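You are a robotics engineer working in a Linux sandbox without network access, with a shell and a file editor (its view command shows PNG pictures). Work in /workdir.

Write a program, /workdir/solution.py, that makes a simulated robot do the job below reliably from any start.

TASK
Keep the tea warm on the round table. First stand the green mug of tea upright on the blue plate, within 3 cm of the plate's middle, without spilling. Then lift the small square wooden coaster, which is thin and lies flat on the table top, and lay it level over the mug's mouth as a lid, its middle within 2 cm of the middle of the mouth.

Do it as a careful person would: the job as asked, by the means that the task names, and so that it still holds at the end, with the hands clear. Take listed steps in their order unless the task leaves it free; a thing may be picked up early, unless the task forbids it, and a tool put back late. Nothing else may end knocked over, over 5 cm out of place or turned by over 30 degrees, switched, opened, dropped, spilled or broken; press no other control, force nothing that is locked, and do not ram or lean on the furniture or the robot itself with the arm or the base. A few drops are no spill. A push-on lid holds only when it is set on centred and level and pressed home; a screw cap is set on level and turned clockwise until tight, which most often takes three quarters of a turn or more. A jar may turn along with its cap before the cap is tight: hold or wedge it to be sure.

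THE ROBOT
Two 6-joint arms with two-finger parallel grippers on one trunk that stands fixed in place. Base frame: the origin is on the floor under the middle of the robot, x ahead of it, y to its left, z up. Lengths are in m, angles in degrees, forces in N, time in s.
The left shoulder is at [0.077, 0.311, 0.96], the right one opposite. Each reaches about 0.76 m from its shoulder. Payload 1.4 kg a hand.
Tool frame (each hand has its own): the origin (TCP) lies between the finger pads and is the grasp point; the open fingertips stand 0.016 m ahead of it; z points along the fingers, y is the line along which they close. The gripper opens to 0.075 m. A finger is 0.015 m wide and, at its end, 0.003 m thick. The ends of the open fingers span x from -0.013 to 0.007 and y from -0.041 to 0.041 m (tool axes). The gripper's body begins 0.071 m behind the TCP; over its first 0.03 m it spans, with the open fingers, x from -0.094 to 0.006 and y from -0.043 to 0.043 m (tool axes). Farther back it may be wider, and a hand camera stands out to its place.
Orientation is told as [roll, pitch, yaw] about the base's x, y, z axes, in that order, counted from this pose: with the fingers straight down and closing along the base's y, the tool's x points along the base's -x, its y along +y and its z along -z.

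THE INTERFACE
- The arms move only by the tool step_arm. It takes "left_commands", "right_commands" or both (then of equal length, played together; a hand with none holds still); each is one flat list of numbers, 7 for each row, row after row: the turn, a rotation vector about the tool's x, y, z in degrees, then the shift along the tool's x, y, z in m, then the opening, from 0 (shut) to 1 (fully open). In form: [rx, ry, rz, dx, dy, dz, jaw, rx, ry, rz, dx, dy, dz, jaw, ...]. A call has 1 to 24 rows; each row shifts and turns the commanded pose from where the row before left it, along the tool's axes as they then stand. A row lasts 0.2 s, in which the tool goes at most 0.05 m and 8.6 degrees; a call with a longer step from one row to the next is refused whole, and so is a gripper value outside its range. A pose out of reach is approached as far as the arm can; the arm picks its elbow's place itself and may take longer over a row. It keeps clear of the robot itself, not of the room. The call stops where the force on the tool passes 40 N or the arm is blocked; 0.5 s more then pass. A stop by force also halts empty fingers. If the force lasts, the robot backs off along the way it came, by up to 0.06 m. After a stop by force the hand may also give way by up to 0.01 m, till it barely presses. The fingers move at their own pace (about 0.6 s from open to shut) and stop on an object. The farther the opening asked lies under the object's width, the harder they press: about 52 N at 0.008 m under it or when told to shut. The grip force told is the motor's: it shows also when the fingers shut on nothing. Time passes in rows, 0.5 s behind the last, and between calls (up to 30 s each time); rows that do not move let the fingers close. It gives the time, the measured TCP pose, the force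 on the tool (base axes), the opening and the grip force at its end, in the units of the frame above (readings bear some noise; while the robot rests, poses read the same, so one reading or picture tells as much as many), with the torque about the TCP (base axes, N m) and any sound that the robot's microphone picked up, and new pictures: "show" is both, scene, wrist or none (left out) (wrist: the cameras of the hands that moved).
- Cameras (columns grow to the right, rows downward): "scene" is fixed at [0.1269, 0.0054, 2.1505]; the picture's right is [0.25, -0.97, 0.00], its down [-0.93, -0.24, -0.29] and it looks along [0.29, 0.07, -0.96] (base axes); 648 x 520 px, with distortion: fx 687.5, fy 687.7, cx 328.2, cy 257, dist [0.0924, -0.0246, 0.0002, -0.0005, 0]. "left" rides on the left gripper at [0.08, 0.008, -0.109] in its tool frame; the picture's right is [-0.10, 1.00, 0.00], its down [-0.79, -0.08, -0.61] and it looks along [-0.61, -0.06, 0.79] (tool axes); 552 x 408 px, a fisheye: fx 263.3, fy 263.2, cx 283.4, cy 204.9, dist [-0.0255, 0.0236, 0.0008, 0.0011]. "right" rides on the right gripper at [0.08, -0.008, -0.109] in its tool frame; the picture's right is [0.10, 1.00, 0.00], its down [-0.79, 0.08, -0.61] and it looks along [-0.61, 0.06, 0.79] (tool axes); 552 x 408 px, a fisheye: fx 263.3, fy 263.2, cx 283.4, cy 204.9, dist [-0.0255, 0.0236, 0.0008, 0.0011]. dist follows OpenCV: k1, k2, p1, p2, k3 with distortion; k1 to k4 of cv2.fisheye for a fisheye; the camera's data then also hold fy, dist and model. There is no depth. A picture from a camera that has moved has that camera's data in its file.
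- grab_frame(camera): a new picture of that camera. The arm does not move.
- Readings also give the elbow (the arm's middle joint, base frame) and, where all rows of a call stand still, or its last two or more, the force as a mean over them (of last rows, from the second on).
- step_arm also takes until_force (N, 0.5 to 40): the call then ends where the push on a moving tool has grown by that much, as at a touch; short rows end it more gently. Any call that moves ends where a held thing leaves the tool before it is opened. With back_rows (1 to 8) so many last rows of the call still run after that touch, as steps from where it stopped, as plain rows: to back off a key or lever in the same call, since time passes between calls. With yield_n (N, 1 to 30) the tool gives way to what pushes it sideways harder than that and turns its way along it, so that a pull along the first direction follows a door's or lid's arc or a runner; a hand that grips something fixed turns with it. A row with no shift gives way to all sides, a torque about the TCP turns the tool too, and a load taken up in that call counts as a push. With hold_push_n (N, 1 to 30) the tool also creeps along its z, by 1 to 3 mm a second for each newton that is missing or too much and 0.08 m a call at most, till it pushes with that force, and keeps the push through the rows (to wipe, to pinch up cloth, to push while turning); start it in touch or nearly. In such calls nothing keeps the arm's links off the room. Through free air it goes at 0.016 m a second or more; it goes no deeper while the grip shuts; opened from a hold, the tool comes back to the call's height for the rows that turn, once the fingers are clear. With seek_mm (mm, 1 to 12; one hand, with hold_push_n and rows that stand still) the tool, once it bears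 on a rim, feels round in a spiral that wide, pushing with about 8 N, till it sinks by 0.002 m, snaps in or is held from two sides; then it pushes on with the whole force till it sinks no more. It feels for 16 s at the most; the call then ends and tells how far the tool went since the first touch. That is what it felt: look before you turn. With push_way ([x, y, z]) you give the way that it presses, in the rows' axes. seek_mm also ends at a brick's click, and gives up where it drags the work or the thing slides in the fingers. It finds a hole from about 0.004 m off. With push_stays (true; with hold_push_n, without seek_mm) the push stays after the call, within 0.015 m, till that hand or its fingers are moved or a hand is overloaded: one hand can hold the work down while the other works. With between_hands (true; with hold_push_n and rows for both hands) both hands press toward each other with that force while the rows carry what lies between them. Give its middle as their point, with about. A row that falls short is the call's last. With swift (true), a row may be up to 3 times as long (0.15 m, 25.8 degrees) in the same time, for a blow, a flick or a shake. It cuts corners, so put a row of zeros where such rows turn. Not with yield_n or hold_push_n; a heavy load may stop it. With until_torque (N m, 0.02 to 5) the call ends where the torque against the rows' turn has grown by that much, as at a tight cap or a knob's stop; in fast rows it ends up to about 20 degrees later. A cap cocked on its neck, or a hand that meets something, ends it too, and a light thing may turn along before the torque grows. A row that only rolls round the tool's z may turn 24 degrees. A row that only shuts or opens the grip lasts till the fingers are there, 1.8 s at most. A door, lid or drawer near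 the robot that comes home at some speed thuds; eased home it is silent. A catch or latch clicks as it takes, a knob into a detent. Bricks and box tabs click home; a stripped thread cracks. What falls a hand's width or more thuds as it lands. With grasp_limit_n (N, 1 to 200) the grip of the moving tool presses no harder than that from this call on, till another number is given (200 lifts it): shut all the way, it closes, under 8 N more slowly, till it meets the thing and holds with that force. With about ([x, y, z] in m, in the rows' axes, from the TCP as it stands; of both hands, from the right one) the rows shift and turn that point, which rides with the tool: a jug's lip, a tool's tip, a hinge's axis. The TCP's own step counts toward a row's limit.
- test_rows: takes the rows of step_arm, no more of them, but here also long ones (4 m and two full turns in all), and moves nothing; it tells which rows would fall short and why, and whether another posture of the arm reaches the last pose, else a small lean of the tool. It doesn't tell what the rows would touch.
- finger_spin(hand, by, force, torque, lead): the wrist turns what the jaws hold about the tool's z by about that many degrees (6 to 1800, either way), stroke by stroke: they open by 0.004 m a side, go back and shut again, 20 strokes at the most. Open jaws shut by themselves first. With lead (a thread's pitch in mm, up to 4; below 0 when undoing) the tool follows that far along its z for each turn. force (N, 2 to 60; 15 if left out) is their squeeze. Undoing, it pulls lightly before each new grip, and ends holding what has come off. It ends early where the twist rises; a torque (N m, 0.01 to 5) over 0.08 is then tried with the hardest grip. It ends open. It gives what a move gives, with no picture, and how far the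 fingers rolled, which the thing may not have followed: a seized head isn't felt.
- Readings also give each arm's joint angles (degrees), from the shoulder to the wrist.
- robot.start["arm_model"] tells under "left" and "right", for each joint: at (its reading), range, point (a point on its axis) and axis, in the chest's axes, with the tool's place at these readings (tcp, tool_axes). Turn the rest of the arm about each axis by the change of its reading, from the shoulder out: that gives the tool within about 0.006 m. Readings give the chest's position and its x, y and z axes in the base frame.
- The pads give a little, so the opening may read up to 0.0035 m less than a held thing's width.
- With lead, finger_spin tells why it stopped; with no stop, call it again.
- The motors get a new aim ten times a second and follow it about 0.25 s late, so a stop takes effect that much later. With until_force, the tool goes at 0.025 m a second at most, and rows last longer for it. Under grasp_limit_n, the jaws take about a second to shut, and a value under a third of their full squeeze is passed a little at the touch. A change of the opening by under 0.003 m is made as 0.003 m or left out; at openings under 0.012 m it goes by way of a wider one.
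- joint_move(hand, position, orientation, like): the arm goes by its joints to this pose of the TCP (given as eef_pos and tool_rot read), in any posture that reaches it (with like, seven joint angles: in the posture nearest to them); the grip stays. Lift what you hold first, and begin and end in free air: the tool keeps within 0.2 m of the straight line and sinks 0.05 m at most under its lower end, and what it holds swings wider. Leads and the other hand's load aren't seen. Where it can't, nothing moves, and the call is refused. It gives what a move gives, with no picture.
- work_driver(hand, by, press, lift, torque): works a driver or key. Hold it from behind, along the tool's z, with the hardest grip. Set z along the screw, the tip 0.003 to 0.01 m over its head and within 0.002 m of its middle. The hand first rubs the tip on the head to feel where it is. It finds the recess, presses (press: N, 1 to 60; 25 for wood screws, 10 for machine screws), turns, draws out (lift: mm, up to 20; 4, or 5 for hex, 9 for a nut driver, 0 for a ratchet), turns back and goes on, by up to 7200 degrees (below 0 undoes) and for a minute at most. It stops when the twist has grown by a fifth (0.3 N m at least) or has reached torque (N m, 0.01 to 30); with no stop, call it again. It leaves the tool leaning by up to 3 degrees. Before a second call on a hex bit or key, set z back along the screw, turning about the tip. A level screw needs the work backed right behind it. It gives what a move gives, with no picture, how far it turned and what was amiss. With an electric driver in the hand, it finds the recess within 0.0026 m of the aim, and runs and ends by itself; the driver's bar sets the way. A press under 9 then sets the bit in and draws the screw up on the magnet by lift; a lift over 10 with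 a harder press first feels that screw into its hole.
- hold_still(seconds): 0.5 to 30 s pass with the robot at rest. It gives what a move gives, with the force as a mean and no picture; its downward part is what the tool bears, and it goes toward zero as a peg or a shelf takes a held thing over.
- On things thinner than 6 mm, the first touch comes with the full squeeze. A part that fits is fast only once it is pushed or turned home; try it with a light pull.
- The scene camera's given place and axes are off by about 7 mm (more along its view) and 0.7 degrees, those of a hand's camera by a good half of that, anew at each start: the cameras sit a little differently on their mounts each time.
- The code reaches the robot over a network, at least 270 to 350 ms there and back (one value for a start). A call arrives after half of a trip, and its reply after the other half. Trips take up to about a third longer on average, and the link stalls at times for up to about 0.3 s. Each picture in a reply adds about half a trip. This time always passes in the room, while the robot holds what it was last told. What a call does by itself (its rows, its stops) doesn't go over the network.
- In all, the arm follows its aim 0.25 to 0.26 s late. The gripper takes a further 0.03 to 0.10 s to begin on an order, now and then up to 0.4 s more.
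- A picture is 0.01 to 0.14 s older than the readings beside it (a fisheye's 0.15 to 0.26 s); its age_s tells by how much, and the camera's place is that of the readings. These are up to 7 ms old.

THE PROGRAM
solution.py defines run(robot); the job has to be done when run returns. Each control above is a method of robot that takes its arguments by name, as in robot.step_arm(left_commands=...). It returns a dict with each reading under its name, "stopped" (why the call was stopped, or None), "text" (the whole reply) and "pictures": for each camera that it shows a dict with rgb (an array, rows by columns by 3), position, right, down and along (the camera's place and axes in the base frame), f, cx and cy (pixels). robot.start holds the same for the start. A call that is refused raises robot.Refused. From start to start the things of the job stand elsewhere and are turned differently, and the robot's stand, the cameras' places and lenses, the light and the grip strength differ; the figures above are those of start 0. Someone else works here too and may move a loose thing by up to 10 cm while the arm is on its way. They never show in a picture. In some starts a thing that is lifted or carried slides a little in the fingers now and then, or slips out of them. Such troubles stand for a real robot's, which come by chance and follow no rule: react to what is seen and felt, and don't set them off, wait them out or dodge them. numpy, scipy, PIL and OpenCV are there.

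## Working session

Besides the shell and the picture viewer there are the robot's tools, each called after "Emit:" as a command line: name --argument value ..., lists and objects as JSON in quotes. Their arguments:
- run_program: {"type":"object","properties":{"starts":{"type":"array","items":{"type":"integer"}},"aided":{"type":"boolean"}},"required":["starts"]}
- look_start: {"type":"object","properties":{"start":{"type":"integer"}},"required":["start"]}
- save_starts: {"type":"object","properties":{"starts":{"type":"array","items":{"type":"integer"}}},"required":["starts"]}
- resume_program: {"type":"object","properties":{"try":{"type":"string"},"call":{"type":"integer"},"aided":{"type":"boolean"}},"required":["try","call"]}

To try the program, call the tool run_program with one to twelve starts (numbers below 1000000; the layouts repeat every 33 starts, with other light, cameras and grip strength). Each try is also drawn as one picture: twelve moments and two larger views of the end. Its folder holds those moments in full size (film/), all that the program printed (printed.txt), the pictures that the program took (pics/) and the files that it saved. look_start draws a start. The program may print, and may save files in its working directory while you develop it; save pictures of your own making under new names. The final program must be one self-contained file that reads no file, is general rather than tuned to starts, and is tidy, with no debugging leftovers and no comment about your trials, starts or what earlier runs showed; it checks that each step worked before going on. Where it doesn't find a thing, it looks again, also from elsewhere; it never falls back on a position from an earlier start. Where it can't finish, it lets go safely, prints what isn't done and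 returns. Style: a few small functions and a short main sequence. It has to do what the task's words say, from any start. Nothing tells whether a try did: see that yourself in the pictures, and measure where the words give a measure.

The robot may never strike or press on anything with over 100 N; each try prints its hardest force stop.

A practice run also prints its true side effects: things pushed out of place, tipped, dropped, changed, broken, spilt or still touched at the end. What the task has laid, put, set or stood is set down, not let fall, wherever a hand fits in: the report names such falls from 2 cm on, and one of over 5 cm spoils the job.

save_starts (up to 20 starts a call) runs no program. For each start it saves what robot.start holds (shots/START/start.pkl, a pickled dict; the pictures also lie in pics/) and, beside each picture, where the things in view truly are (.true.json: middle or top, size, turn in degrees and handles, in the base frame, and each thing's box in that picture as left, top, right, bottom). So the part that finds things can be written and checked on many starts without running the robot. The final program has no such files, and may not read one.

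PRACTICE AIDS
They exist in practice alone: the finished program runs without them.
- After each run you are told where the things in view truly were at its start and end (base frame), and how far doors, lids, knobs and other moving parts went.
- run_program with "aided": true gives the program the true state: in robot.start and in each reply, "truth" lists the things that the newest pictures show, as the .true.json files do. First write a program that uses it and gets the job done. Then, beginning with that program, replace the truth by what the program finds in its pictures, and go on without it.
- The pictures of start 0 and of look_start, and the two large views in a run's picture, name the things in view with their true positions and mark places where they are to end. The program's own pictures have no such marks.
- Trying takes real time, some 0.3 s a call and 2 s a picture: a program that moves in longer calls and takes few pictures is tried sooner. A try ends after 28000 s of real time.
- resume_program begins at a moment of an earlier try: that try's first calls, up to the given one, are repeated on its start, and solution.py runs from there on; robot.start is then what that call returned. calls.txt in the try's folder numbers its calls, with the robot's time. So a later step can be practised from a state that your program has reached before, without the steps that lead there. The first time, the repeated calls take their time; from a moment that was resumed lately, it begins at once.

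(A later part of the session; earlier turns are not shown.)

```bash
cd /workdir; ls; ls runs | tail -30; cat dev/hooks.py; cat build.sh; wc -l src/*
```

```text
__pycache__
build.sh
dev
old
pics
runs
shots
solution.py
src
start0
016_start4
016_start5
016_start6
016_start7
016_start8
016_start9
017_start11
017_start16
017_start17
017_start18
017_start20
017_start24
017_start26
017_start28
017_start29
017_start31
017_start7
017_start9
018_start10
018_start12
018_start13
018_start14
018_start15
018_start18
018_start29
018_start31
018_start4
018_start5
018_start6
018_start8


# ================= development hooks
import pickle, time, traceback
np.set_printoptions(precision=1, suppress=True, linewidth=200)
LOG, COUNT, MOVES = [], {}, []


class Proxy:
    def __init__(s, robot):
        s.r, s.n, s.start, s.Refused, s.last = robot, 0, robot.start, robot.Refused, robot.start
        s.truth = {t['name']: t for t in robot.start.get('truth', [])}

    def __getattr__(s, name):
        def call(**kw):
            s.n += 1
            r = getattr(s.r, name)(**kw)
            if 'time' in r: s.last = r
            for l in r.get('text', '').split('\n'):
                if 'out of reach' in l: print('      !!', s.n, l[:400])
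            s.truth.update({t['name']: t for t in r.get('truth', [])})
            for cam, p in (r.get('pictures') or {}).items():
                p['file'] = '%03d_%s' % (s.n, cam); p['k'] = COUNT[cam] = COUNT.get(cam, 0) + 1
            return r
        return call


def P(p): return (np.array(p.p), np.array(p.R))
def mm(v): return np.round(np.array(v) * 1000).astype(int)


_fit = fit
def fit(view, poses, doubts, reaches, pivot=None):
    out, sup = _fit(view, poses, doubts, reaches, pivot)
    LOG.append(dict(lens={k: v for k, v in view.lens.items() if k != 'rgb'}, cam=P(view.pose), clear=np.packbits(view.clear > 0.5),
                    poses={n: P(p) for n, p in poses.items()}, doubts=doubts, reaches=reaches, pivot=pivot,
                    out={n: P(p) for n, p in out.items()}, sup=sup, ctx=dict(CTX)))
    return out, sup


CTX = {}
_look = Scene.look
def look(s, hand, anchor, loose=None):
    n = len(LOG); before = hand.error
    CTX.update(side=hand.side, anchor=anchor, held=hand.held, gap=hand.gap, mount=P(hand.mount))
    try:
        return _look(s, hand, anchor, loose)
    finally:
        fs = LOG[n:]
        if fs:
            fs[0]['reading'] = P(hand.reading); fs[0]['truth'] = dict(s.robot.truth)
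        miss = hand.pose.p - hand.goal.p
        print('   look', fs and fs[0]['lens']['file'], anchor, 'err', mm(hand.error.p), rotvec(hand.error.R) / DEG, 'chg', mm(hand.error.p - before.p), 'miss', mm(miss), rotvec(hand.pose.R @ hand.goal.R.T) / DEG,
              '|'.join(' '.join('%s%d/%d' % (k[0], *v) for k, v in f['sup'].items()) for f in fs),
              ('held %s tilt %s grip %s' % (mm(s[hand.held].p), s[hand.held].R[:2, 2] / DEG, mm(hand.grip.p)) if hand.held else ''),
              ('inset %.1f' % (1000 * s.inset(s[loose].p)) if loose else ''))
        CTX.clear()
Scene.look = look

_play = Hand.play
def play(s, aims=(), pace=0.03, rest=0, show='none'):
    a0, m0 = s.aim, s.joints(s.reading)[0]
    try:
        _play(s, aims, pace, rest, show)
    finally:
        MOVES.append(dict(n=s.robot.n, side=s.side, a0=a0, m0=m0, a1=s.aim, m1=s.joints(s.reading)[0], load=s.load, brace=s.bracing(s.aim), pace=pace, aims=np.array(aims), held=s.held, who=traceback.extract_stack()[-3].name))
        if show == 'none':
            r = s.reply; st = [f.name for f in traceback.extract_stack()[:-1]]
            print('%3d t%.0f' % (s.robot.n, r['time']), s.side[0], '/'.join(st[st.index('_run') + 1 if '_run' in st else -3:][-3:]), mm(s.pose.p), 'miss', mm(s.pose.p - s.goal.p), 'F', r[s.side + '_wrist_force'], 'gap %.4f' % s.gap, 'trim', s.trim / DEG, r['stopped'] or '', 'q', s.joints(s.reading)[0] / DEG,
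                  *[l for l in r['text'].split('\n') if ':' not in l or not l.startswith(('time', 'left', 'right', 'chest'))])
Hand.play = play

_survey = Scene.survey
def survey(s):
    n = len(LOG)
    try:
        _survey(s)
    finally:
        print('SURVEY', {k: (mm(v.p).tolist(), round(float(bearing(v.R[:, 0]) / DEG))) for k, v in s.things.items()}, 'inset', 'coaster' in s.things and mm(s.inset(s['coaster'].p)),
              ' '.join('%s%d/%d' % (k[0], *v) for f in LOG[n:] for k, v in f['sup'].items()))
        if s.robot.truth: print('TRUTH', {k: (t.get('centre', t.get('top')), t.get('yaw'), t.get('tilt')) for k, t in s.robot.truth.items() if k in ('green mug', 'waffle plate', 'wooden coaster')})
Scene.survey = survey

_calibrate = calibrate
def calibrate(scene, hand):
    m = hand.mount
    _calibrate(scene, hand)
    print('   CAL', hand.side, mm(hand.mount.p - m.p), rotvec(hand.mount.R @ m.R.T) / DEG, LOG[-1]['sup'])

_run = run
def run(robot):
    t0 = time.process_time()
    try:
        _run(Proxy(robot))
    finally:
        print('cpu %.0f s' % (time.process_time() - t0))
        pickle.dump(MOVES, open('moves.pkl', 'wb'))
        pickle.dump(LOG, open('log.pkl', 'wb'))
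#!/bin/bash
cd /workdir; cat src/[a-z]_*.py > solution.py; [ "$1" = final ] || cat dev/hooks.py >> solution.py; python3 -m py_compile solution.py && wc -l solution.py
  101 src/a_head.py
  227 src/b_vision.py
  181 src/c_hand.py
  146 src/d_scene.py
  163 src/e_plan.py
  225 src/f_steps.py
 1043 total
```

```bash
cd /workdir; cat src/a_head.py src/b_vision.py
```

```text
"""Stand the mug of tea on the plate, then lay the coaster on it as a lid.

Both things are wider than the gripper opens. The mug is pinched by its wall, above the tea.
The coaster is slid part way over the table's edge and pinched by its faces.
The arms' readings are only rough, so every approach is steered by fitting the outlines of the
things to the pictures. Units are m, rad and N; a thing's origin is the middle of its underside.
"""
from contextlib import suppress

import cv2
import numpy as np
from scipy.spatial.transform import Rotation

X, Y, Z = np.eye(3)
DEG = np.pi / 180

TABLE_TOP, TABLE_RADIUS, TABLE_SLAB, INLAY_RADIUS = 0.78, 0.589, 0.03, 0.502
TRAY_RADIUS, TRAY_HEIGHT = 0.21, 0.16
PLATE_RADIUS, PLATE_RIM, PLATE_FLOOR = 0.0997, 0.0195, 0.006
MUG_RADIUS, MUG_FOOT, MOUTH_RADIUS, MUG_HEIGHT, MUG_WEIGHT = 0.04, 0.038, 0.036, 0.092, 3.6
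HANDLE = np.array([[54, 0, 72], [64, 0, 72], [70, 0, 62], [70, 0, 48], [66, 0, 36], [56, 0, 28]]) / 1000
COASTER_HALF, COASTER_THICK = 0.0475, 0.0055
OPEN_FINGER = np.array([[-47.2, 37.5, -45], [-27.8, 37.5, -15], [-5.2, 37.5, 16], [7, 38.5, 18], [7, 41.9, 2],
                        [7, 44.3, -12], [7, 49.6, -25], [7, 55.1, -38], [7, 60.1, -50]]) / 1000


class Setback(Exception):
    """A step did not work out; the hands withdraw and the job goes on from a new look."""


# ---------------------------------------------------------------- geometry

class Pose:
    """A position p and a rotation matrix R, or a whole array of them."""

    def __init__(self, p, R=np.eye(3)):
        shape = np.broadcast_shapes(np.shape(p)[:-1], np.shape(R)[:-2])
        self.p, self.R = np.broadcast_to(p, (*shape, 3)), np.broadcast_to(R, (*shape, 3, 3))

    def __getitem__(self, index):
        return Pose(self.p[index], self.R[index])

    def __add__(self, shift):
        return Pose(self.p + shift, self.R)

    def __matmul__(self, inner):
        return Pose(self.place(inner.p), self.R @ inner.R)

    def place(self, points):
        return self.p + np.einsum('...ij,...j->...i', self.R, points)

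    def each(self):
        """With a further axis, to be paired with each of a list of points or poses."""
        return Pose(self.p[..., None, :], self.R[..., None, :, :])

    def inverse(self):
        return Pose(-np.einsum('...ji,...j->...i', self.R, self.p), np.swapaxes(self.R, -1, -2))


def vector(*parts):
    return np.stack(np.broadcast_arrays(*parts), -1)


def turn(axis, angle=1.0):
    rotvec = np.multiply.outer(angle, axis)
    return Rotation.from_rotvec(rotvec.reshape(-1, 3)).as_matrix().reshape(*rotvec.shape, 3)


def rotvec(R):
    return Rotation.from_matrix(np.array(R)).as_rotvec()


def attitude(heading, dip, roll=0.0):
    """Tool axes for fingers that point this way; with no roll the camera hangs under them."""
    return turn(Z, heading) @ turn(Y, dip + np.pi / 2) @ turn(Z, roll)


def level(angle):
    return vector(np.cos(angle), np.sin(angle), 0)


def bearing(offset):
    return np.arctan2(offset[..., 1], offset[..., 0])


def span(offset):
    return np.hypot(offset[..., 0], offset[..., 1])


def circle(radius, count):
    return radius * level(np.arange(count) * 2 * np.pi / count)


def ramp(value, zero, one):
    return np.clip((value - zero) / (one - zero), 0, 1)


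def peak(scores):
    return np.unravel_index(np.argmax(scores), np.shape(scores))


# ---------------------------------------------------------------- seeing

SHAPE_DOUBT = 0.0006


class View:
    """A picture with its lens, its camera's pose, and how well each pixel's colour suits each thing."""

    def __init__(self, picture):
        self.lens = picture
        u, _, v = np.linalg.svd(np.array([picture['right'], picture['down'], picture['along']], float).T)
        self.pose = Pose(np.array(picture['position'], float), u @ v)
        self.rgb = cv2.GaussianBlur(np.float32(picture['rgb']), (0, 0), 0.6)
        self.clear = cv2.erode(np.float32(self.rgb.sum(-1) > 12), np.ones((3, 3)), borderValue=0)
        r, g, b = self.rgb.transpose(2, 0, 1) / (self.rgb.sum(-1) + 30)
        yellow = self.rgb[..., 1] - self.rgb[..., 2]
        yellow = yellow / max(np.percentile(yellow, 93), 20)
        self.colour = {
            'table': ramp(r - b, 0.04, 0.16),
            'plate': ramp(b - np.maximum(r, g), 0.04, 0.14),
            'mug': ramp(g - np.maximum(r, b), -0.02, 0.05) * ramp(g - b, 0.03, 0.09),
            'coaster': ramp(r - g, 0.02, 0.06) * ramp(g - b, 0, 0.04) * ramp(yellow + 3 * (g - b), 1.45, 0.85),
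            'fingers': ramp(np.ptp([r, g, b], axis=0), 0.2, 0.08) * ramp(self.rgb.min(-1), 150, 120)}

    def pixels(self, points):
        lens, d = self.lens, self.lens['dist']
        x, y, z = np.moveaxis((points - self.pose.p) @ self.pose.R, -1, 0)
        if lens['model'] == 'fisheye':
            r = np.hypot(x, y) + 1e-12
            angle = np.arctan2(r, z)
            scale = angle * np.polyval([*d[3::-1], 1], angle ** 2) / r
            x, y = x * scale, y * scale
        else:
            x, y = x / z, y / z
            r2 = np.minimum(x * x + y * y, 1.5)
            scale = np.polyval([d[4], d[1], d[0], 1], r2)
            x, y = (x * scale + 2 * d[2] * x * y + d[3] * (r2 + 2 * x * x),
                    y * scale + 2 * d[3] * x * y + d[2] * (r2 + 2 * y * y))
        return vector(lens['f'] * x + lens['cx'], lens['fy'] * y + lens['cy'])

    def cover(self, corners):
        """The part of the picture that a convex body covers, with a border."""
        between = np.linspace(corners, corners[:, None], 5)
        hull = cv2.convexHull(np.int32(self.pixels(between.reshape(-1, 3))))
        return cv2.polylines(cv2.fillConvexPoly(np.zeros_like(self.clear), hull, 1), [hull], True, 1, 5)


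def sample(image, pixels):
    return cv2.remap(image, np.float32(pixels), None, cv2.INTER_LINEAR)


def hoop(radius, height, count):
    """Points round a circle and the steps from one to the next, anticlockwise."""
    points = circle(radius, count)
    return points + Z * height, np.cross(Z, points) * 2 * np.pi / count


def silhouette(foot, head, eye, cuts=1):
    """Outline of the convex body between two level polygons, as seen from eye."""
    side = np.roll(foot, -1, 0) - foot
    facing = np.einsum('ij,ij->i', np.cross(side, head - foot), eye - foot) > 0
    points, steps = [], []
    for corners, face_seen in ((head, eye[2] > head[0, 2]), (foot, eye[2] < foot[0, 2])):
        step = (np.roll(corners, -1, 0) - corners) / cuts
        sense = np.where(facing != (corners is head), 1, -1)[:, None]
        for k in range(cuts):
            points.append((corners + step * (k + 0.5))[facing != face_seen])
            steps.append((step * sense)[facing != face_seen])
    for i in np.flatnonzero(facing != np.roll(facing, 1)):
        count = int(np.linalg.norm(head[i] - foot[i]) / 0.005) + 1
        step = (head[i] - foot[i]) / count
        points.append(foot[i] + step * (np.arange(count)[:, None] + 0.5))
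        steps.append(np.tile(-step if facing[i] else step, (count, 1)))
    return np.vstack(points), np.vstack(steps)


def body(name):
    """The polygons at the foot and at the head of a thing."""
    if name == 'table':
        return circle(TABLE_RADIUS, 480) - Z * TABLE_SLAB, circle(TABLE_RADIUS, 480) - Z * 0.001
    if name == 'mug':
        return circle(MUG_FOOT, 64) + Z * 0.002, circle(MUG_RADIUS, 64) + Z * (MUG_HEIGHT - 0.001)
    square = COASTER_HALF * np.array([[1, 1, 0], [-1, 1, 0], [-1, -1, 0], [1, -1, 0]])
    return square, square + Z * COASTER_THICK


def outlines(name, eye):
    """The lines of a thing that show from eye, in its own frame: (kind, points, steps)."""
    if name == 'table':
        inlay, steps = hoop(INLAY_RADIUS, 0, 480)
        plain = span(inlay - eye) < 5 * eye[2]
        edge, along = silhouette(*body(name), eye)
        rays = np.linspace(eye, edge, 20)
        free = ((span(rays) > TRAY_RADIUS) | (rays[..., 2] > TRAY_HEIGHT)).all(0)
        return [('edge', edge[free], along[free])] + [('stripe', inlay[plain], steps[plain])] * int(plain.any())
    if name == 'plate':
        return [('edge', *hoop(PLATE_RADIUS, PLATE_RIM, 100))] * int(eye[2] > PLATE_RIM + 0.015)
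    if name == 'mug':
        mouth, steps = hoop(MOUTH_RADIUS, MUG_HEIGHT, 48)
        return ([('edge', mouth, -steps)] * int(eye[2] > MUG_HEIGHT + 0.02)
                + [('edge', *silhouette(*body(name), eye))] * int(eye[2] < 0.5))
    if name == 'coaster':
        return [('edge', *silhouette(*body(name), eye, 20))]
    lines = [np.vstack(np.linspace(side[:-1], side[1:], 6, endpoint=False, axis=1))
             for side in (OPEN_FINGER[::-1], OPEN_FINGER * [1, -1, 1])]
    return [('edge', (line[1:] + line[:-1]) / 2, np.diff(line, axis=0)) for line in lines]


def nearest_edges(view, name, kind, pixels, normals, reach):
    """For each outline point: how far along its normal the picture has that line, and how surely."""
    offsets = np.arange(-reach - 3, reach + 3.1, 0.5)
    track = pixels[:, None] + normals[:, None] * offsets[:, None]
    rgb, own, clear, mug = (sample(image, track) for image in (view.rgb, view.colour[name], view.clear, view.colour['mug']))
    clear *= (mug < 0.5) | (name == 'mug')

    def at(values, k):
        return values[:, 6 + k:len(offsets) - 6 + k]

    if kind == 'stripe':
        pale = rgb[..., 1] + rgb[..., 2]
        score = 1.5 * (at(pale, 0) - np.maximum(at(pale, -6), at(pale, 6))) * at(own, -6) * at(own, 6)
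    else:
        darker = ramp(at(rgb[..., 0], 4) / (at(rgb[..., 0], -4) + 1), 1.1, 1.4) * (name == 'coaster')
        score = np.linalg.norm(at(rgb, -2) - at(rgb, 2), axis=-1) * (at(own, -4) - at(own, 4) * (1 - darker))
    seen = at(clear, -5) * at(clear, 5) > 0.9
    score = np.maximum(score, 0) * seen
    offsets = offsets[6:-6]
    best = np.argmax(score * np.exp(-0.5 * (offsets / reach) ** 2), axis=1)
    inner = np.clip(best, 1, len(offsets) - 2)
    a, b, c = (score[np.arange(len(best)), inner + k] for k in (-1, 0, 1))
    found = offsets[inner] + 0.25 * np.clip((c - a) / np.maximum(2 * b - a - c, 1e-6), -2, 2)
    return found, ramp(b, 6, 20) * (best == inner), seen[:, len(offsets) // 2]


def match(view, name, pose, reach):
    """Outline points of a thing, their pull on the picture (per m), misses, weights and shares in view.

    Pull and miss are in pixels, or in a coarser unit for what is so near that its shape is the greater doubt.
    """
    rows = [np.zeros((0, 9))]
    for kind, points, steps in outlines(name, pose.inverse().place(view.pose.p)):
        points, steps = pose.place(points), steps @ pose.R.T
        pixels = view.pixels(points)
        along = (view.pixels(points + steps * 0.01) - pixels) * 100
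        length = np.linalg.norm(along, axis=1) + 1e-9
        normals = along[:, ::-1] * [-1, 1] / length[:, None]
        pull = ((view.pixels(points + 1e-5 * np.eye(3)[:, None]) - pixels) * normals).sum(-1).T / 1e-5
        unit = np.hypot(1, SHAPE_DOUBT * (name != 'fingers') * np.linalg.norm(pull, axis=1, keepdims=True))
        miss, sure, seen = nearest_edges(view, name, kind, pixels, normals * unit, reach)
        share = np.minimum(length / 4, 1) * (np.linalg.norm(points - view.pose.p, axis=1) > 0.04)
        rows.append(np.column_stack([points, pull / unit, miss, sure * share, seen * share]))
    rows = np.vstack(rows)
    return rows[:, :3], rows[:, 3:6], rows[:, 6], rows[:, 7], rows[:, 8]


def nudged(pose, change, pivot):
    return Pose(pivot + change[:3], turn(change[3:])) @ (pose + -pivot)


def doubt(across=0.0, up=0.0, tilt=0.0, twist=0.0):
    """How far a pose may be off, in m and degrees."""
    return np.array([across, across, up, tilt * DEG, tilt * DEG, twist * DEG])


def fit(view, poses, doubts, reaches, pivot=None):
    """Move things and camera (which turns about pivot) until the outlines lie on the picture's edges.

    doubts names the things to be used, and 'camera' if it may move; reaches are in pixels, one a round.
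    Returns the new poses and each thing's support: how many outline points agree, and how many are in view.
    """
    names = [name for name in doubts if name != 'camera']
    poses, given = {name: poses[name] for name in names}, view.pose
    spread = np.concatenate([doubts.get(name, doubt()) for name in ['camera'] + names])
    pivot = view.pose.p if pivot is None else pivot
    moved = np.zeros(len(spread))
    for reach in reaches:
        matches = [match(view, name, poses[name], reach) for name in names]
        blocks = []
        for i, (name, (points, pull, *_)) in enumerate(zip(names, matches), 1):
            block = np.zeros((len(points), len(spread)))
            block[:, :6] = -np.hstack([pull, np.cross(points - pivot, pull)])
            block[:, 6 * i:6 * i + 6] = np.hstack([pull, np.cross(points - poses[name].p, pull)])
            blocks.append(block * spread)
        slope = np.vstack(blocks)
        miss, weight = (np.concatenate([m[k] for m in matches]) for k in (2, 3))
        step, blur = np.zeros(len(spread)), max(reach / 4, 1)
        for scale in np.geomspace(reach, blur, 6):
            trust = weight / (1 + ((miss - slope @ step) / scale) ** 2) ** 2 / (2 * blur) ** 2
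            step = np.linalg.solve((slope.T * trust) @ slope + np.eye(len(spread)), slope.T @ (trust * miss) - moved)
        moved += step
        change = (step * spread).reshape(-1, 6)
        view.pose, pivot = nudged(view.pose, change[0], pivot), pivot + change[0, :3]
        poses = {name: nudged(poses[name], c, poses[name].p) for name, c in zip(names, change[1:])}
    poses['camera'], view.pose = view.pose, given
    agree = [m[3][abs(m[2] - block @ step) < 1.5].sum() for m, block in zip(matches, blocks)]
    return poses, {name: (a, m[4].sum()) for name, a, m in zip(names, agree, matches)}


def search(view, name, height, allowed):
    """The pose, standing at this height, where the picture looks most like the thing."""
    cell = 0.0025
    places = vector(*np.mgrid[0.15:1.4:cell, -0.75:0.75:cell], height)
    size, lift, band = {'table': (TABLE_RADIUS, 0, 0.02),
                        'plate': (PLATE_RADIUS, PLATE_RIM, 0.015),
                        'mug': (MOUTH_RADIUS, MUG_HEIGHT, -0.006),
                        'coaster': (COASTER_HALF, COASTER_THICK, 0.012)}[name]
    image = sample(view.colour[name] - 0.5, view.pixels(places + Z * lift))
    half = int((size + 0.04) / cell)
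    grid = vector(*np.mgrid[-half:half + 1, -half:half + 1], 0) * cell
    spins, scores = turn(Z, np.arange(0, 90, 6 if name == 'coaster' else 90) * DEG), []
    for spin in spins:
        outside = ((abs(grid @ spin).max(-1) if name == 'coaster' else span(grid)) - size) / band
        inner, outer = (outside > -1) & (outside <= 0), (outside > 0) & (outside < 1)
        scores.append(cv2.filter2D(image, -1, inner / inner.sum() - outer / outer.sum(), borderType=cv2.BORDER_CONSTANT))
    spin, *place = peak(np.where(allowed(places), scores, -1))
    return Pose(places[tuple(place)], spins[spin])


def with_handle(view, mug):
    """The mug's pose with its x axis toward the handle; what lies in front of the wall tells nothing."""
    poses = Pose(mug.p, turn(Z, np.arange(0, 360, 3) * DEG))
    pixels = view.pixels(poses.each().place(HANDLE))
    unseen = sample(view.cover(mug.place(np.vstack(body('mug')))), pixels)
    green = ((sample(view.colour['mug'], pixels) - 0.3) * (1 - unseen)).sum(1)
    return poses[np.argmax(np.roll(green, 1) + green + np.roll(green, -1))]
```

```bash
cd /workdir; cat src/c_hand.py src/d_scene.py
```

```text
# ---------------------------------------------------------------- the arms

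LINKS = (((0, 0, 0), Z), ((0.02, 0, 0), Y), ((0, 0, 0.264), Y), ((0.245, 0, 0.06), Y), ((0, 0, 0.074), -X), ((0, 0, 0), Z))
WRIST_TO_TCP = np.array([0.044, 0, 0.1663])
LOW, HIGH = np.array([[-140, -88, -88, 2, -88, -118], [140, 118, 85, 178, 88, 118]]) * DEG
STIFFNESS, FRICTION = np.array([80, 80, 62, 11, 10, 10]), np.array([0.15, 0.85, 0.42, 0.32, 0.25, 0.2]) * DEG
DROOP, WRIST_SPARE = np.array([[0, 0.3, 0, 0.2, 0, 0], [0, 0, 0, 5, 0, 0]]) * DEG
FULL_OPENING, GRIP_OPENING = 0.075, 0.04
FINGER_END, FINGER_WIDTH = np.array([0.007, 0, 0.017]), 0.017


def finger(sign, opening):
    """Corners of a finger in tool axes: four at its tip, then four at its root."""
    return np.array([[x, sign * (opening / 2 + y), z]
                     for z, back, thick in ((0.017, -0.01, 0.003), (-0.062, -0.078, 0.028))
                     for x in (0.007, back) for y in (0, thick)])


def hull(opening):
    """Balls that stand for the hand: middles in tool axes, radii, and the gap that each should keep."""
    fingers = np.array([finger(sign, opening) for sign in (1, -1)])
    rows = [[*corner, 0, 0.007 + 0.013 * part]
            for part in (0, 0.25, 0.6, 1) for corner in (fingers[:, 1:4:2] * (1 - part) + fingers[:, 5::2] * part).reshape(-1, 3)]
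    rows += [[x, y, -0.086, 0.015, 0.02] for x in (-0.08, -0.008) for y in (-0.03, 0.03)]
    rows += [[-0.044, 0, z, 0.04, 0.02] for z in (-0.12, -0.17)] + [[0.08, 0, -0.115, 0.025, 0.02]]
    rows = np.array(rows)
    return rows[:, :3], rows[:, 3], rows[:, 4]


class Hand:
    """One arm. Its goals are true poses; error is how these differ from what the motors read."""

    def __init__(self, robot, side):
        self.robot, self.side, self.reply = robot, side, robot.start
        self.outward = 1 if side == 'left' else -1
        self.base = np.array(robot.start['chest position']) + [0.06, 0.3 * self.outward, 0]
        self.mount = self.reading.inverse() @ View(robot.start['pictures'][side]).pose
        self.error = Pose(np.zeros(3))
        self.aim, self.trim = self.joints(self.reading)[0], np.zeros(6)
        self.goal, self.opening, self.load = self.reading, FULL_OPENING, 0.0
        self.held = self.grip = self.taken_at = self.way_out = None

    @property
    def reading(self):
        turned = Rotation.from_euler('xyz', self.reply[self.side + '_tool_rot'], degrees=True).as_matrix()
        return Pose(np.array(self.reply[self.side + '_eef_pos']), turned @ np.diag([-1, 1, -1]))

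    @property
    def pose(self):
        return self.true(self.reading)

    @property
    def gap(self):
        return self.reply[self.side + '_opening']

    @property
    def weight(self):
        return MUG_WEIGHT if self.held == 'mug' else 0.0

    def true(self, reading):
        return Pose(reading.p + self.error.p, self.error.R @ reading.R)

    def forward(self, q):
        pose = Pose(self.base)
        for (offset, axis), angle in zip(LINKS, np.moveaxis(q, -1, 0)):
            pose = pose @ Pose(offset, turn(axis, angle))
        return pose @ Pose(WRIST_TO_TCP)

    def joints(self, pose):
        """The joint angles for a pose as it is read, and how much farther the arm could stretch."""
        wrist = pose.place(-WRIST_TO_TCP) - self.base
        azimuth = bearing(wrist)
        axes = turn(Z, -azimuth) @ pose.R
        dip, yaw = np.arctan2(-axes[..., 2, 2], axes[..., 0, 2]), np.arcsin(np.clip(axes[..., 1, 2], -1, 1))
        roll = np.arctan2(axes[..., 1, 0], axes[..., 1, 1])
        out, up = span(wrist) - 0.02 - 0.074 * np.cos(dip), wrist[..., 2] + 0.074 * np.sin(dip)
        upper, fore, kink = 0.264, np.hypot(0.245, 0.06), np.arctan2(0.06, 0.245)
        chord, slope = np.hypot(out, up), np.arctan2(up, out)
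        first, second = (np.arccos(np.clip((a * a + chord ** 2 - b * b) / (2 * a * chord), -1, 1))
                         for a, b in ((upper, fore), (fore, upper)))
        shoulder, forearm = np.pi / 2 - slope - first, second - slope + kink
        return vector(azimuth, shoulder, forearm - shoulder, np.pi / 2 + dip - forearm, yaw, roll), upper + fore - chord

    def ease(self, poses):
        """How far these poses are from the arm's limits: 1 is ample, 0 is at a limit."""
        poses = poses + -self.error.p * [1, 1, 0]
        (q, slack), wrist = self.joints(poses), poses.place(-WRIST_TO_TCP)
        off_trunk = np.maximum(wrist[..., 0] - 0.24, abs(wrist[..., 1]) - 0.32)
        off_limits = np.minimum(q - WRIST_SPARE - LOW, HIGH - q).min(-1)
        return np.minimum(off_limits / (10 * DEG), np.minimum(slack, off_trunk) / 0.025)

    def wanted(self, goal):
        return self.joints(Pose(goal.p - self.error.p, self.error.R.T @ goal.R))[0]

    def bracing(self, q):
        """What the soft joints have to be aimed beyond q to bear the load, or to press if it is below 0."""
        point = self.grip.p if self.held else FINGER_END
        heights = self.forward(q + 1e-4 * np.vstack([np.zeros(6), np.eye(6)])).place(point)[:, 2]
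        return self.load * (heights[1:] - heights[0]) / 1e-4 / STIFFNESS

    def play(self, aims=(), pace=0.03, rest=0, show='none'):
        """Go through these joint angles, at most pace far in a row, then stand still for some rows."""
        rows = []
        for aim in np.clip(np.reshape(aims, (-1, 6)), LOW + 2 * DEG, HIGH - 2 * DEG):
            count = 1
            while True:
                path = self.forward(np.linspace(self.aim, aim, count + 1))
                steps = path[:-1].inverse() @ path[1:]
                turns = rotvec(steps.R) / DEG
                excess = max(np.linalg.norm(steps.p, axis=1).max() / pace, np.linalg.norm(turns, axis=1).max() / (200 * pace))
                if excess <= 1:
                    break
                count = int(count * excess) + 1
            rows += np.hstack([turns, steps.p]).tolist()
            self.aim = aim
        rows = [row + [self.opening / FULL_OPENING] for row in rows + [[0.0] * 6] * rest]
        for first in range(0, len(rows), 24):
            self.reply = self.robot.step_arm(**{self.side + '_commands': sum(rows[first:first + 24], [])}, show=show)
            halt = self.reply['stopped'] or 'out of reach' in self.reply['text'] and 'a pose is out of reach'
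            if halt:
                self.aim_anew()
            if self.held and self.gap < 0.001:
                lost, self.held, self.load = self.held, None, 0.0
                raise Setback(f'the {lost} has left the fingers')
            if halt:
                raise Setback(halt)

    def aim_anew(self):
        """After a halt the commanded pose is not known: set it to the pose that is read."""
        self.aim, self.goal, self.trim = self.joints(self.reading)[0], self.pose, np.zeros(6)
        position, orientation, like = (self.reply[self.side + key] for key in ('_eef_pos', '_tool_rot', '_joint angles'))
        with suppress(self.robot.Refused):
            self.reply = self.robot.joint_move(hand=self.side, position=position, orientation=orientation, like=like)

    def drive(self, goals, pace):
        """Go through poses, aiming the soft joints beyond them by what friction and load will take."""
        wanted = self.wanted(goals)
        sense = np.clip(np.diff(wanted, axis=0, prepend=self.joints(self.reading)[0][None]) / (0.3 * DEG), -1, 1)
        self.goal = goals[-1]
        self.play(wanted + sense * FRICTION - DROOP + self.trim + [self.bracing(q) for q in wanted], pace)
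        return wanted[-1] - self.joints(self.reading)[0]

    def move(self, goal, pace=0.03, free=True):
        """Go straight to a pose. In free air, what the joints fall short by is made up in the next move."""
        step = self.goal.inverse() @ goal
        parts = np.linspace(0, 1, int(np.linalg.norm(step.p) / 0.03) + 2)[1:]
        short = self.drive(self.goal @ Pose(np.outer(parts, step.p), turn(rotvec(step.R), parts)), pace)
        self.trim = np.clip(self.trim + 0.4 * short * free, -3 * DEG, 3 * DEG)

    def bear(self, load):
        """Take up or give off a load where the hand is."""
        self.load = load
        self.move(self.goal, 0.01, free=False)

    def relax(self):
        """Take the strain out of the joints, so that the hand doesn't spring away when it comes free."""
        self.load, self.trim, self.goal = 0.0, np.zeros(6), self.pose
        self.play([self.joints(self.reading)[0]], 0.01)

    def open(self, opening):
        self.opening = opening
        self.play(rest=4)

    def picture(self):
        self.play(rest=2, show='wrist')
        return View(self.reply['pictures'][self.side])

    def view(self):
        """A picture placed where the hand is thought to be, the gripper left out."""
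        view = self.picture()
        view.pose = self.pose @ self.mount
        housing = np.array([[x, y, z] for x in (-0.094, 0.008) for y in (-0.046, 0.046) for z in (-0.13, -0.062)])
        for corners in (housing, finger(1, self.gap), finger(-1, self.gap)):
            view.clear *= 1 - view.cover(self.pose.place(corners))
        return view

    def seen_at(self, camera):
        true, reading = camera @ self.mount.inverse(), self.reading
        self.error = Pose(true.p - reading.p, true.R @ reading.R.T)


# ---------------------------------------------------------------- the things on the table

NEAR, FAR = (14, 9, 6, 4, 3, 3), (40, 28, 18, 12, 8, 5, 3, 3)
FIRST_PRESS, HARDEST_PRESS = 5.0, 11.0


def shows(support):
    agreeing, in_view = support
    return agreeing > max(8, 0.4 * in_view)


def belies(support):
    agreeing, in_view = support
    return in_view > 12 and agreeing < 0.4 * in_view


class Scene:
    """Where the things stand. The fixed camera sets the frame; the hands are placed in it by their cameras."""

    def __init__(self, robot):
        self.robot, self.hands = robot, [Hand(robot, side) for side in ('left', 'right')]
        self.things, self.camera, self.lidded, self.press = {}, None, False, FIRST_PRESS

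    def __getitem__(self, name):
        return self.things[name]

    @property
    def carrier(self):
        return next((hand for hand in self.hands if hand.held), None)

    @property
    def held(self):
        return self.carrier and self.carrier.held

    @property
    def plated(self):
        return 'mug' in self.things and self.held != 'mug' and span(self['mug'].p - self['plate'].p) < 0.024

    def inset(self, points):
        """How far inside the table's edge."""
        return TABLE_RADIUS - span(points - self['table'].p)

    def view(self):
        view = View(self.robot.grab_frame(camera='scene')['pictures']['scene'])
        view.pose = self.camera or view.pose
        return view

    def find_table(self, view):
        guess = search(view, 'table', TABLE_TOP, lambda places: places[..., 0] > TABLE_RADIUS + 0.15)
        poses, support = fit(view, {'table': guess}, {'camera': doubt(up=0.01), 'table': doubt(0.02)}, (12, 8, 5, 3))
        if not shows(support['table']):
            raise Setback("the table isn't found")
        self.things['table'] = poses['table']
        self.camera = view.pose = poses['camera']

    def find(self, view, name, near=None):
        """Look for a thing all over the table, or about a place and at its height; True if it is found."""
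        def allowed(places):
            if near is not None:
                return span(places - near) < 0.04
            return (self.inset(places) > 0) & (self.inset(places) < TABLE_RADIUS - TRAY_RADIUS)

        guess = search(view, name, TABLE_TOP if near is None else near[2], allowed)
        if name == 'mug' and span(guess.p - self['plate'].p) < PLATE_RADIUS:
            guess += Z * PLATE_FLOOR
        poses, support = fit(view, {name: guess}, {name: doubt(0.01, twist=5 * (name == 'coaster'))}, (6, 4, 3, 3))
        if shows(support[name]):
            self.things[name] = with_handle(view, poses[name]) if name == 'mug' else poses[name]
        return shows(support[name])

    def survey(self):
        """Find all that is not in a hand: with the fixed camera, or else with the hands' cameras."""
        view = self.view()
        if 'table' not in self.things:
            self.find_table(view)
        if 'mug' in self.things and not self.held:
            self.lidded = self.find(view, 'coaster', self['mug'].p + Z * MUG_HEIGHT)
        for name in ('plate',) if self.lidded else ('plate', 'mug', 'coaster'):
            if name == self.held or self.find(view, name):
                continue
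            if not any(self.find(self.look(hand, 'table'), name) for hand in self.hands if not hand.held):
                raise Setback(f"the {name} isn't found")
        if self.lidded:
            self.look(min(self.hands, key=lambda hand: span(hand.pose.p - self['mug'].p)), 'plate', loose='mug')

    def look(self, hand, anchor, loose=None):
        """Find where the hand truly is, counted from the anchor thing; the loose thing is placed anew."""
        view = hand.view()
        if hand.held:
            self.things[hand.held] = hand.pose @ hand.grip
        doubts = {name: doubt(0.003, twist=2 * (name == 'coaster')) for name in self.things if name != hand.held}
        doubts[anchor][:2] = 0
        if loose:
            doubts[loose] = doubt(0.015, twist=8 * (loose == 'coaster'))
        target = loose or anchor
        if target != 'coaster' and (hand.held == 'coaster' or self.lidded):
            view.clear *= 1 - view.cover(self['coaster'].place(np.vstack(body('coaster'))))
        fits = [fit(view, self.things, {**doubts, 'camera': doubt(0.005, 0.005, 1, 1) * wide}, reaches, hand.pose.p)
                for wide, reaches in ((1, NEAR), (3, FAR))]
        poses, support = max(fits, key=lambda result: sum(np.sqrt(agreeing) for agreeing, _ in result[1].values()))
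        around = sum(agreeing for name, (agreeing, _) in support.items() if name != target or name == 'table')
        if around < 15 or target != 'table' and belies(support[target]):
            raise Setback(f"the {hand.side} hand doesn't see the {target} where it was")
        hand.seen_at(poses['camera'])
        view.pose = poses['camera']
        if loose:
            self.things[loose] = poses[loose]
        if hand.held:
            self.check_grip(hand, view)
        return view

    def check_grip(self, hand, view):
        """See how the held thing sits in the fingers now. The hand's own camera has the coaster edge-on."""
        name = hand.held
        self.things[name] = hand.pose @ hand.grip
        view, spread = (view, doubt(0.005, 0.005, 4)) if name == 'mug' else (self.view(), doubt(0.01, twist=8))
        fits = [fit(view, self.things, {name: spread}, reaches) for reaches in (NEAR, FAR)]
        poses, support = max(fits, key=lambda result: result[1][name])
        if shows(support[name]):
            self.things[name] = poses[name]
        elif name == 'coaster':
            self.find(view, name, self[name].p)
        hand.grip = hand.pose.inverse() @ self[name]

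    def room(self, points, ignore=()):
        """How far these points are from the nearest obstacle, each taken as an upright cylinder."""
        ignore = {*ignore, self.held, 'handle' if self.held == 'mug' else None}
        posts = {'table': ('table', Z * 0, TABLE_RADIUS),
                 'tray': ('table', Z * TRAY_HEIGHT, TRAY_RADIUS),
                 'plate': ('plate', Z * PLATE_RIM, PLATE_RADIUS),
                 'mug': ('mug', Z * MUG_HEIGHT, MUG_RADIUS),
                 'handle': ('mug', vector(0.06, 0, 0.077), 0.016),
                 'coaster': ('coaster', Z * COASTER_THICK, COASTER_HALF * np.sqrt(2))}
        tops = [(self[name].place(top), radius)
                for post, (name, top, radius) in posts.items() if name in self.things and post not in ignore]
        gaps = [np.maximum(span(points - top) - radius, points[..., 2] - top[2]) for top, radius in tops]
        return np.min([0.55 - abs(points[..., 1]), *gaps], axis=0)

    def comfort(self, hand, poses, opening=GRIP_OPENING, ignore=()):
        """How well these tool poses suit the arm's joints and the room about the hand: 1 is ample, 0 is none."""
        middles, radii, gaps = hull(opening)
        room = self.room(poses.each().place(middles), ('coaster', *ignore))
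        ease = hand.ease(poses)
        return np.minimum(ease, ((room - radii) / gaps).min(-1) + 0.05 * ease)
```

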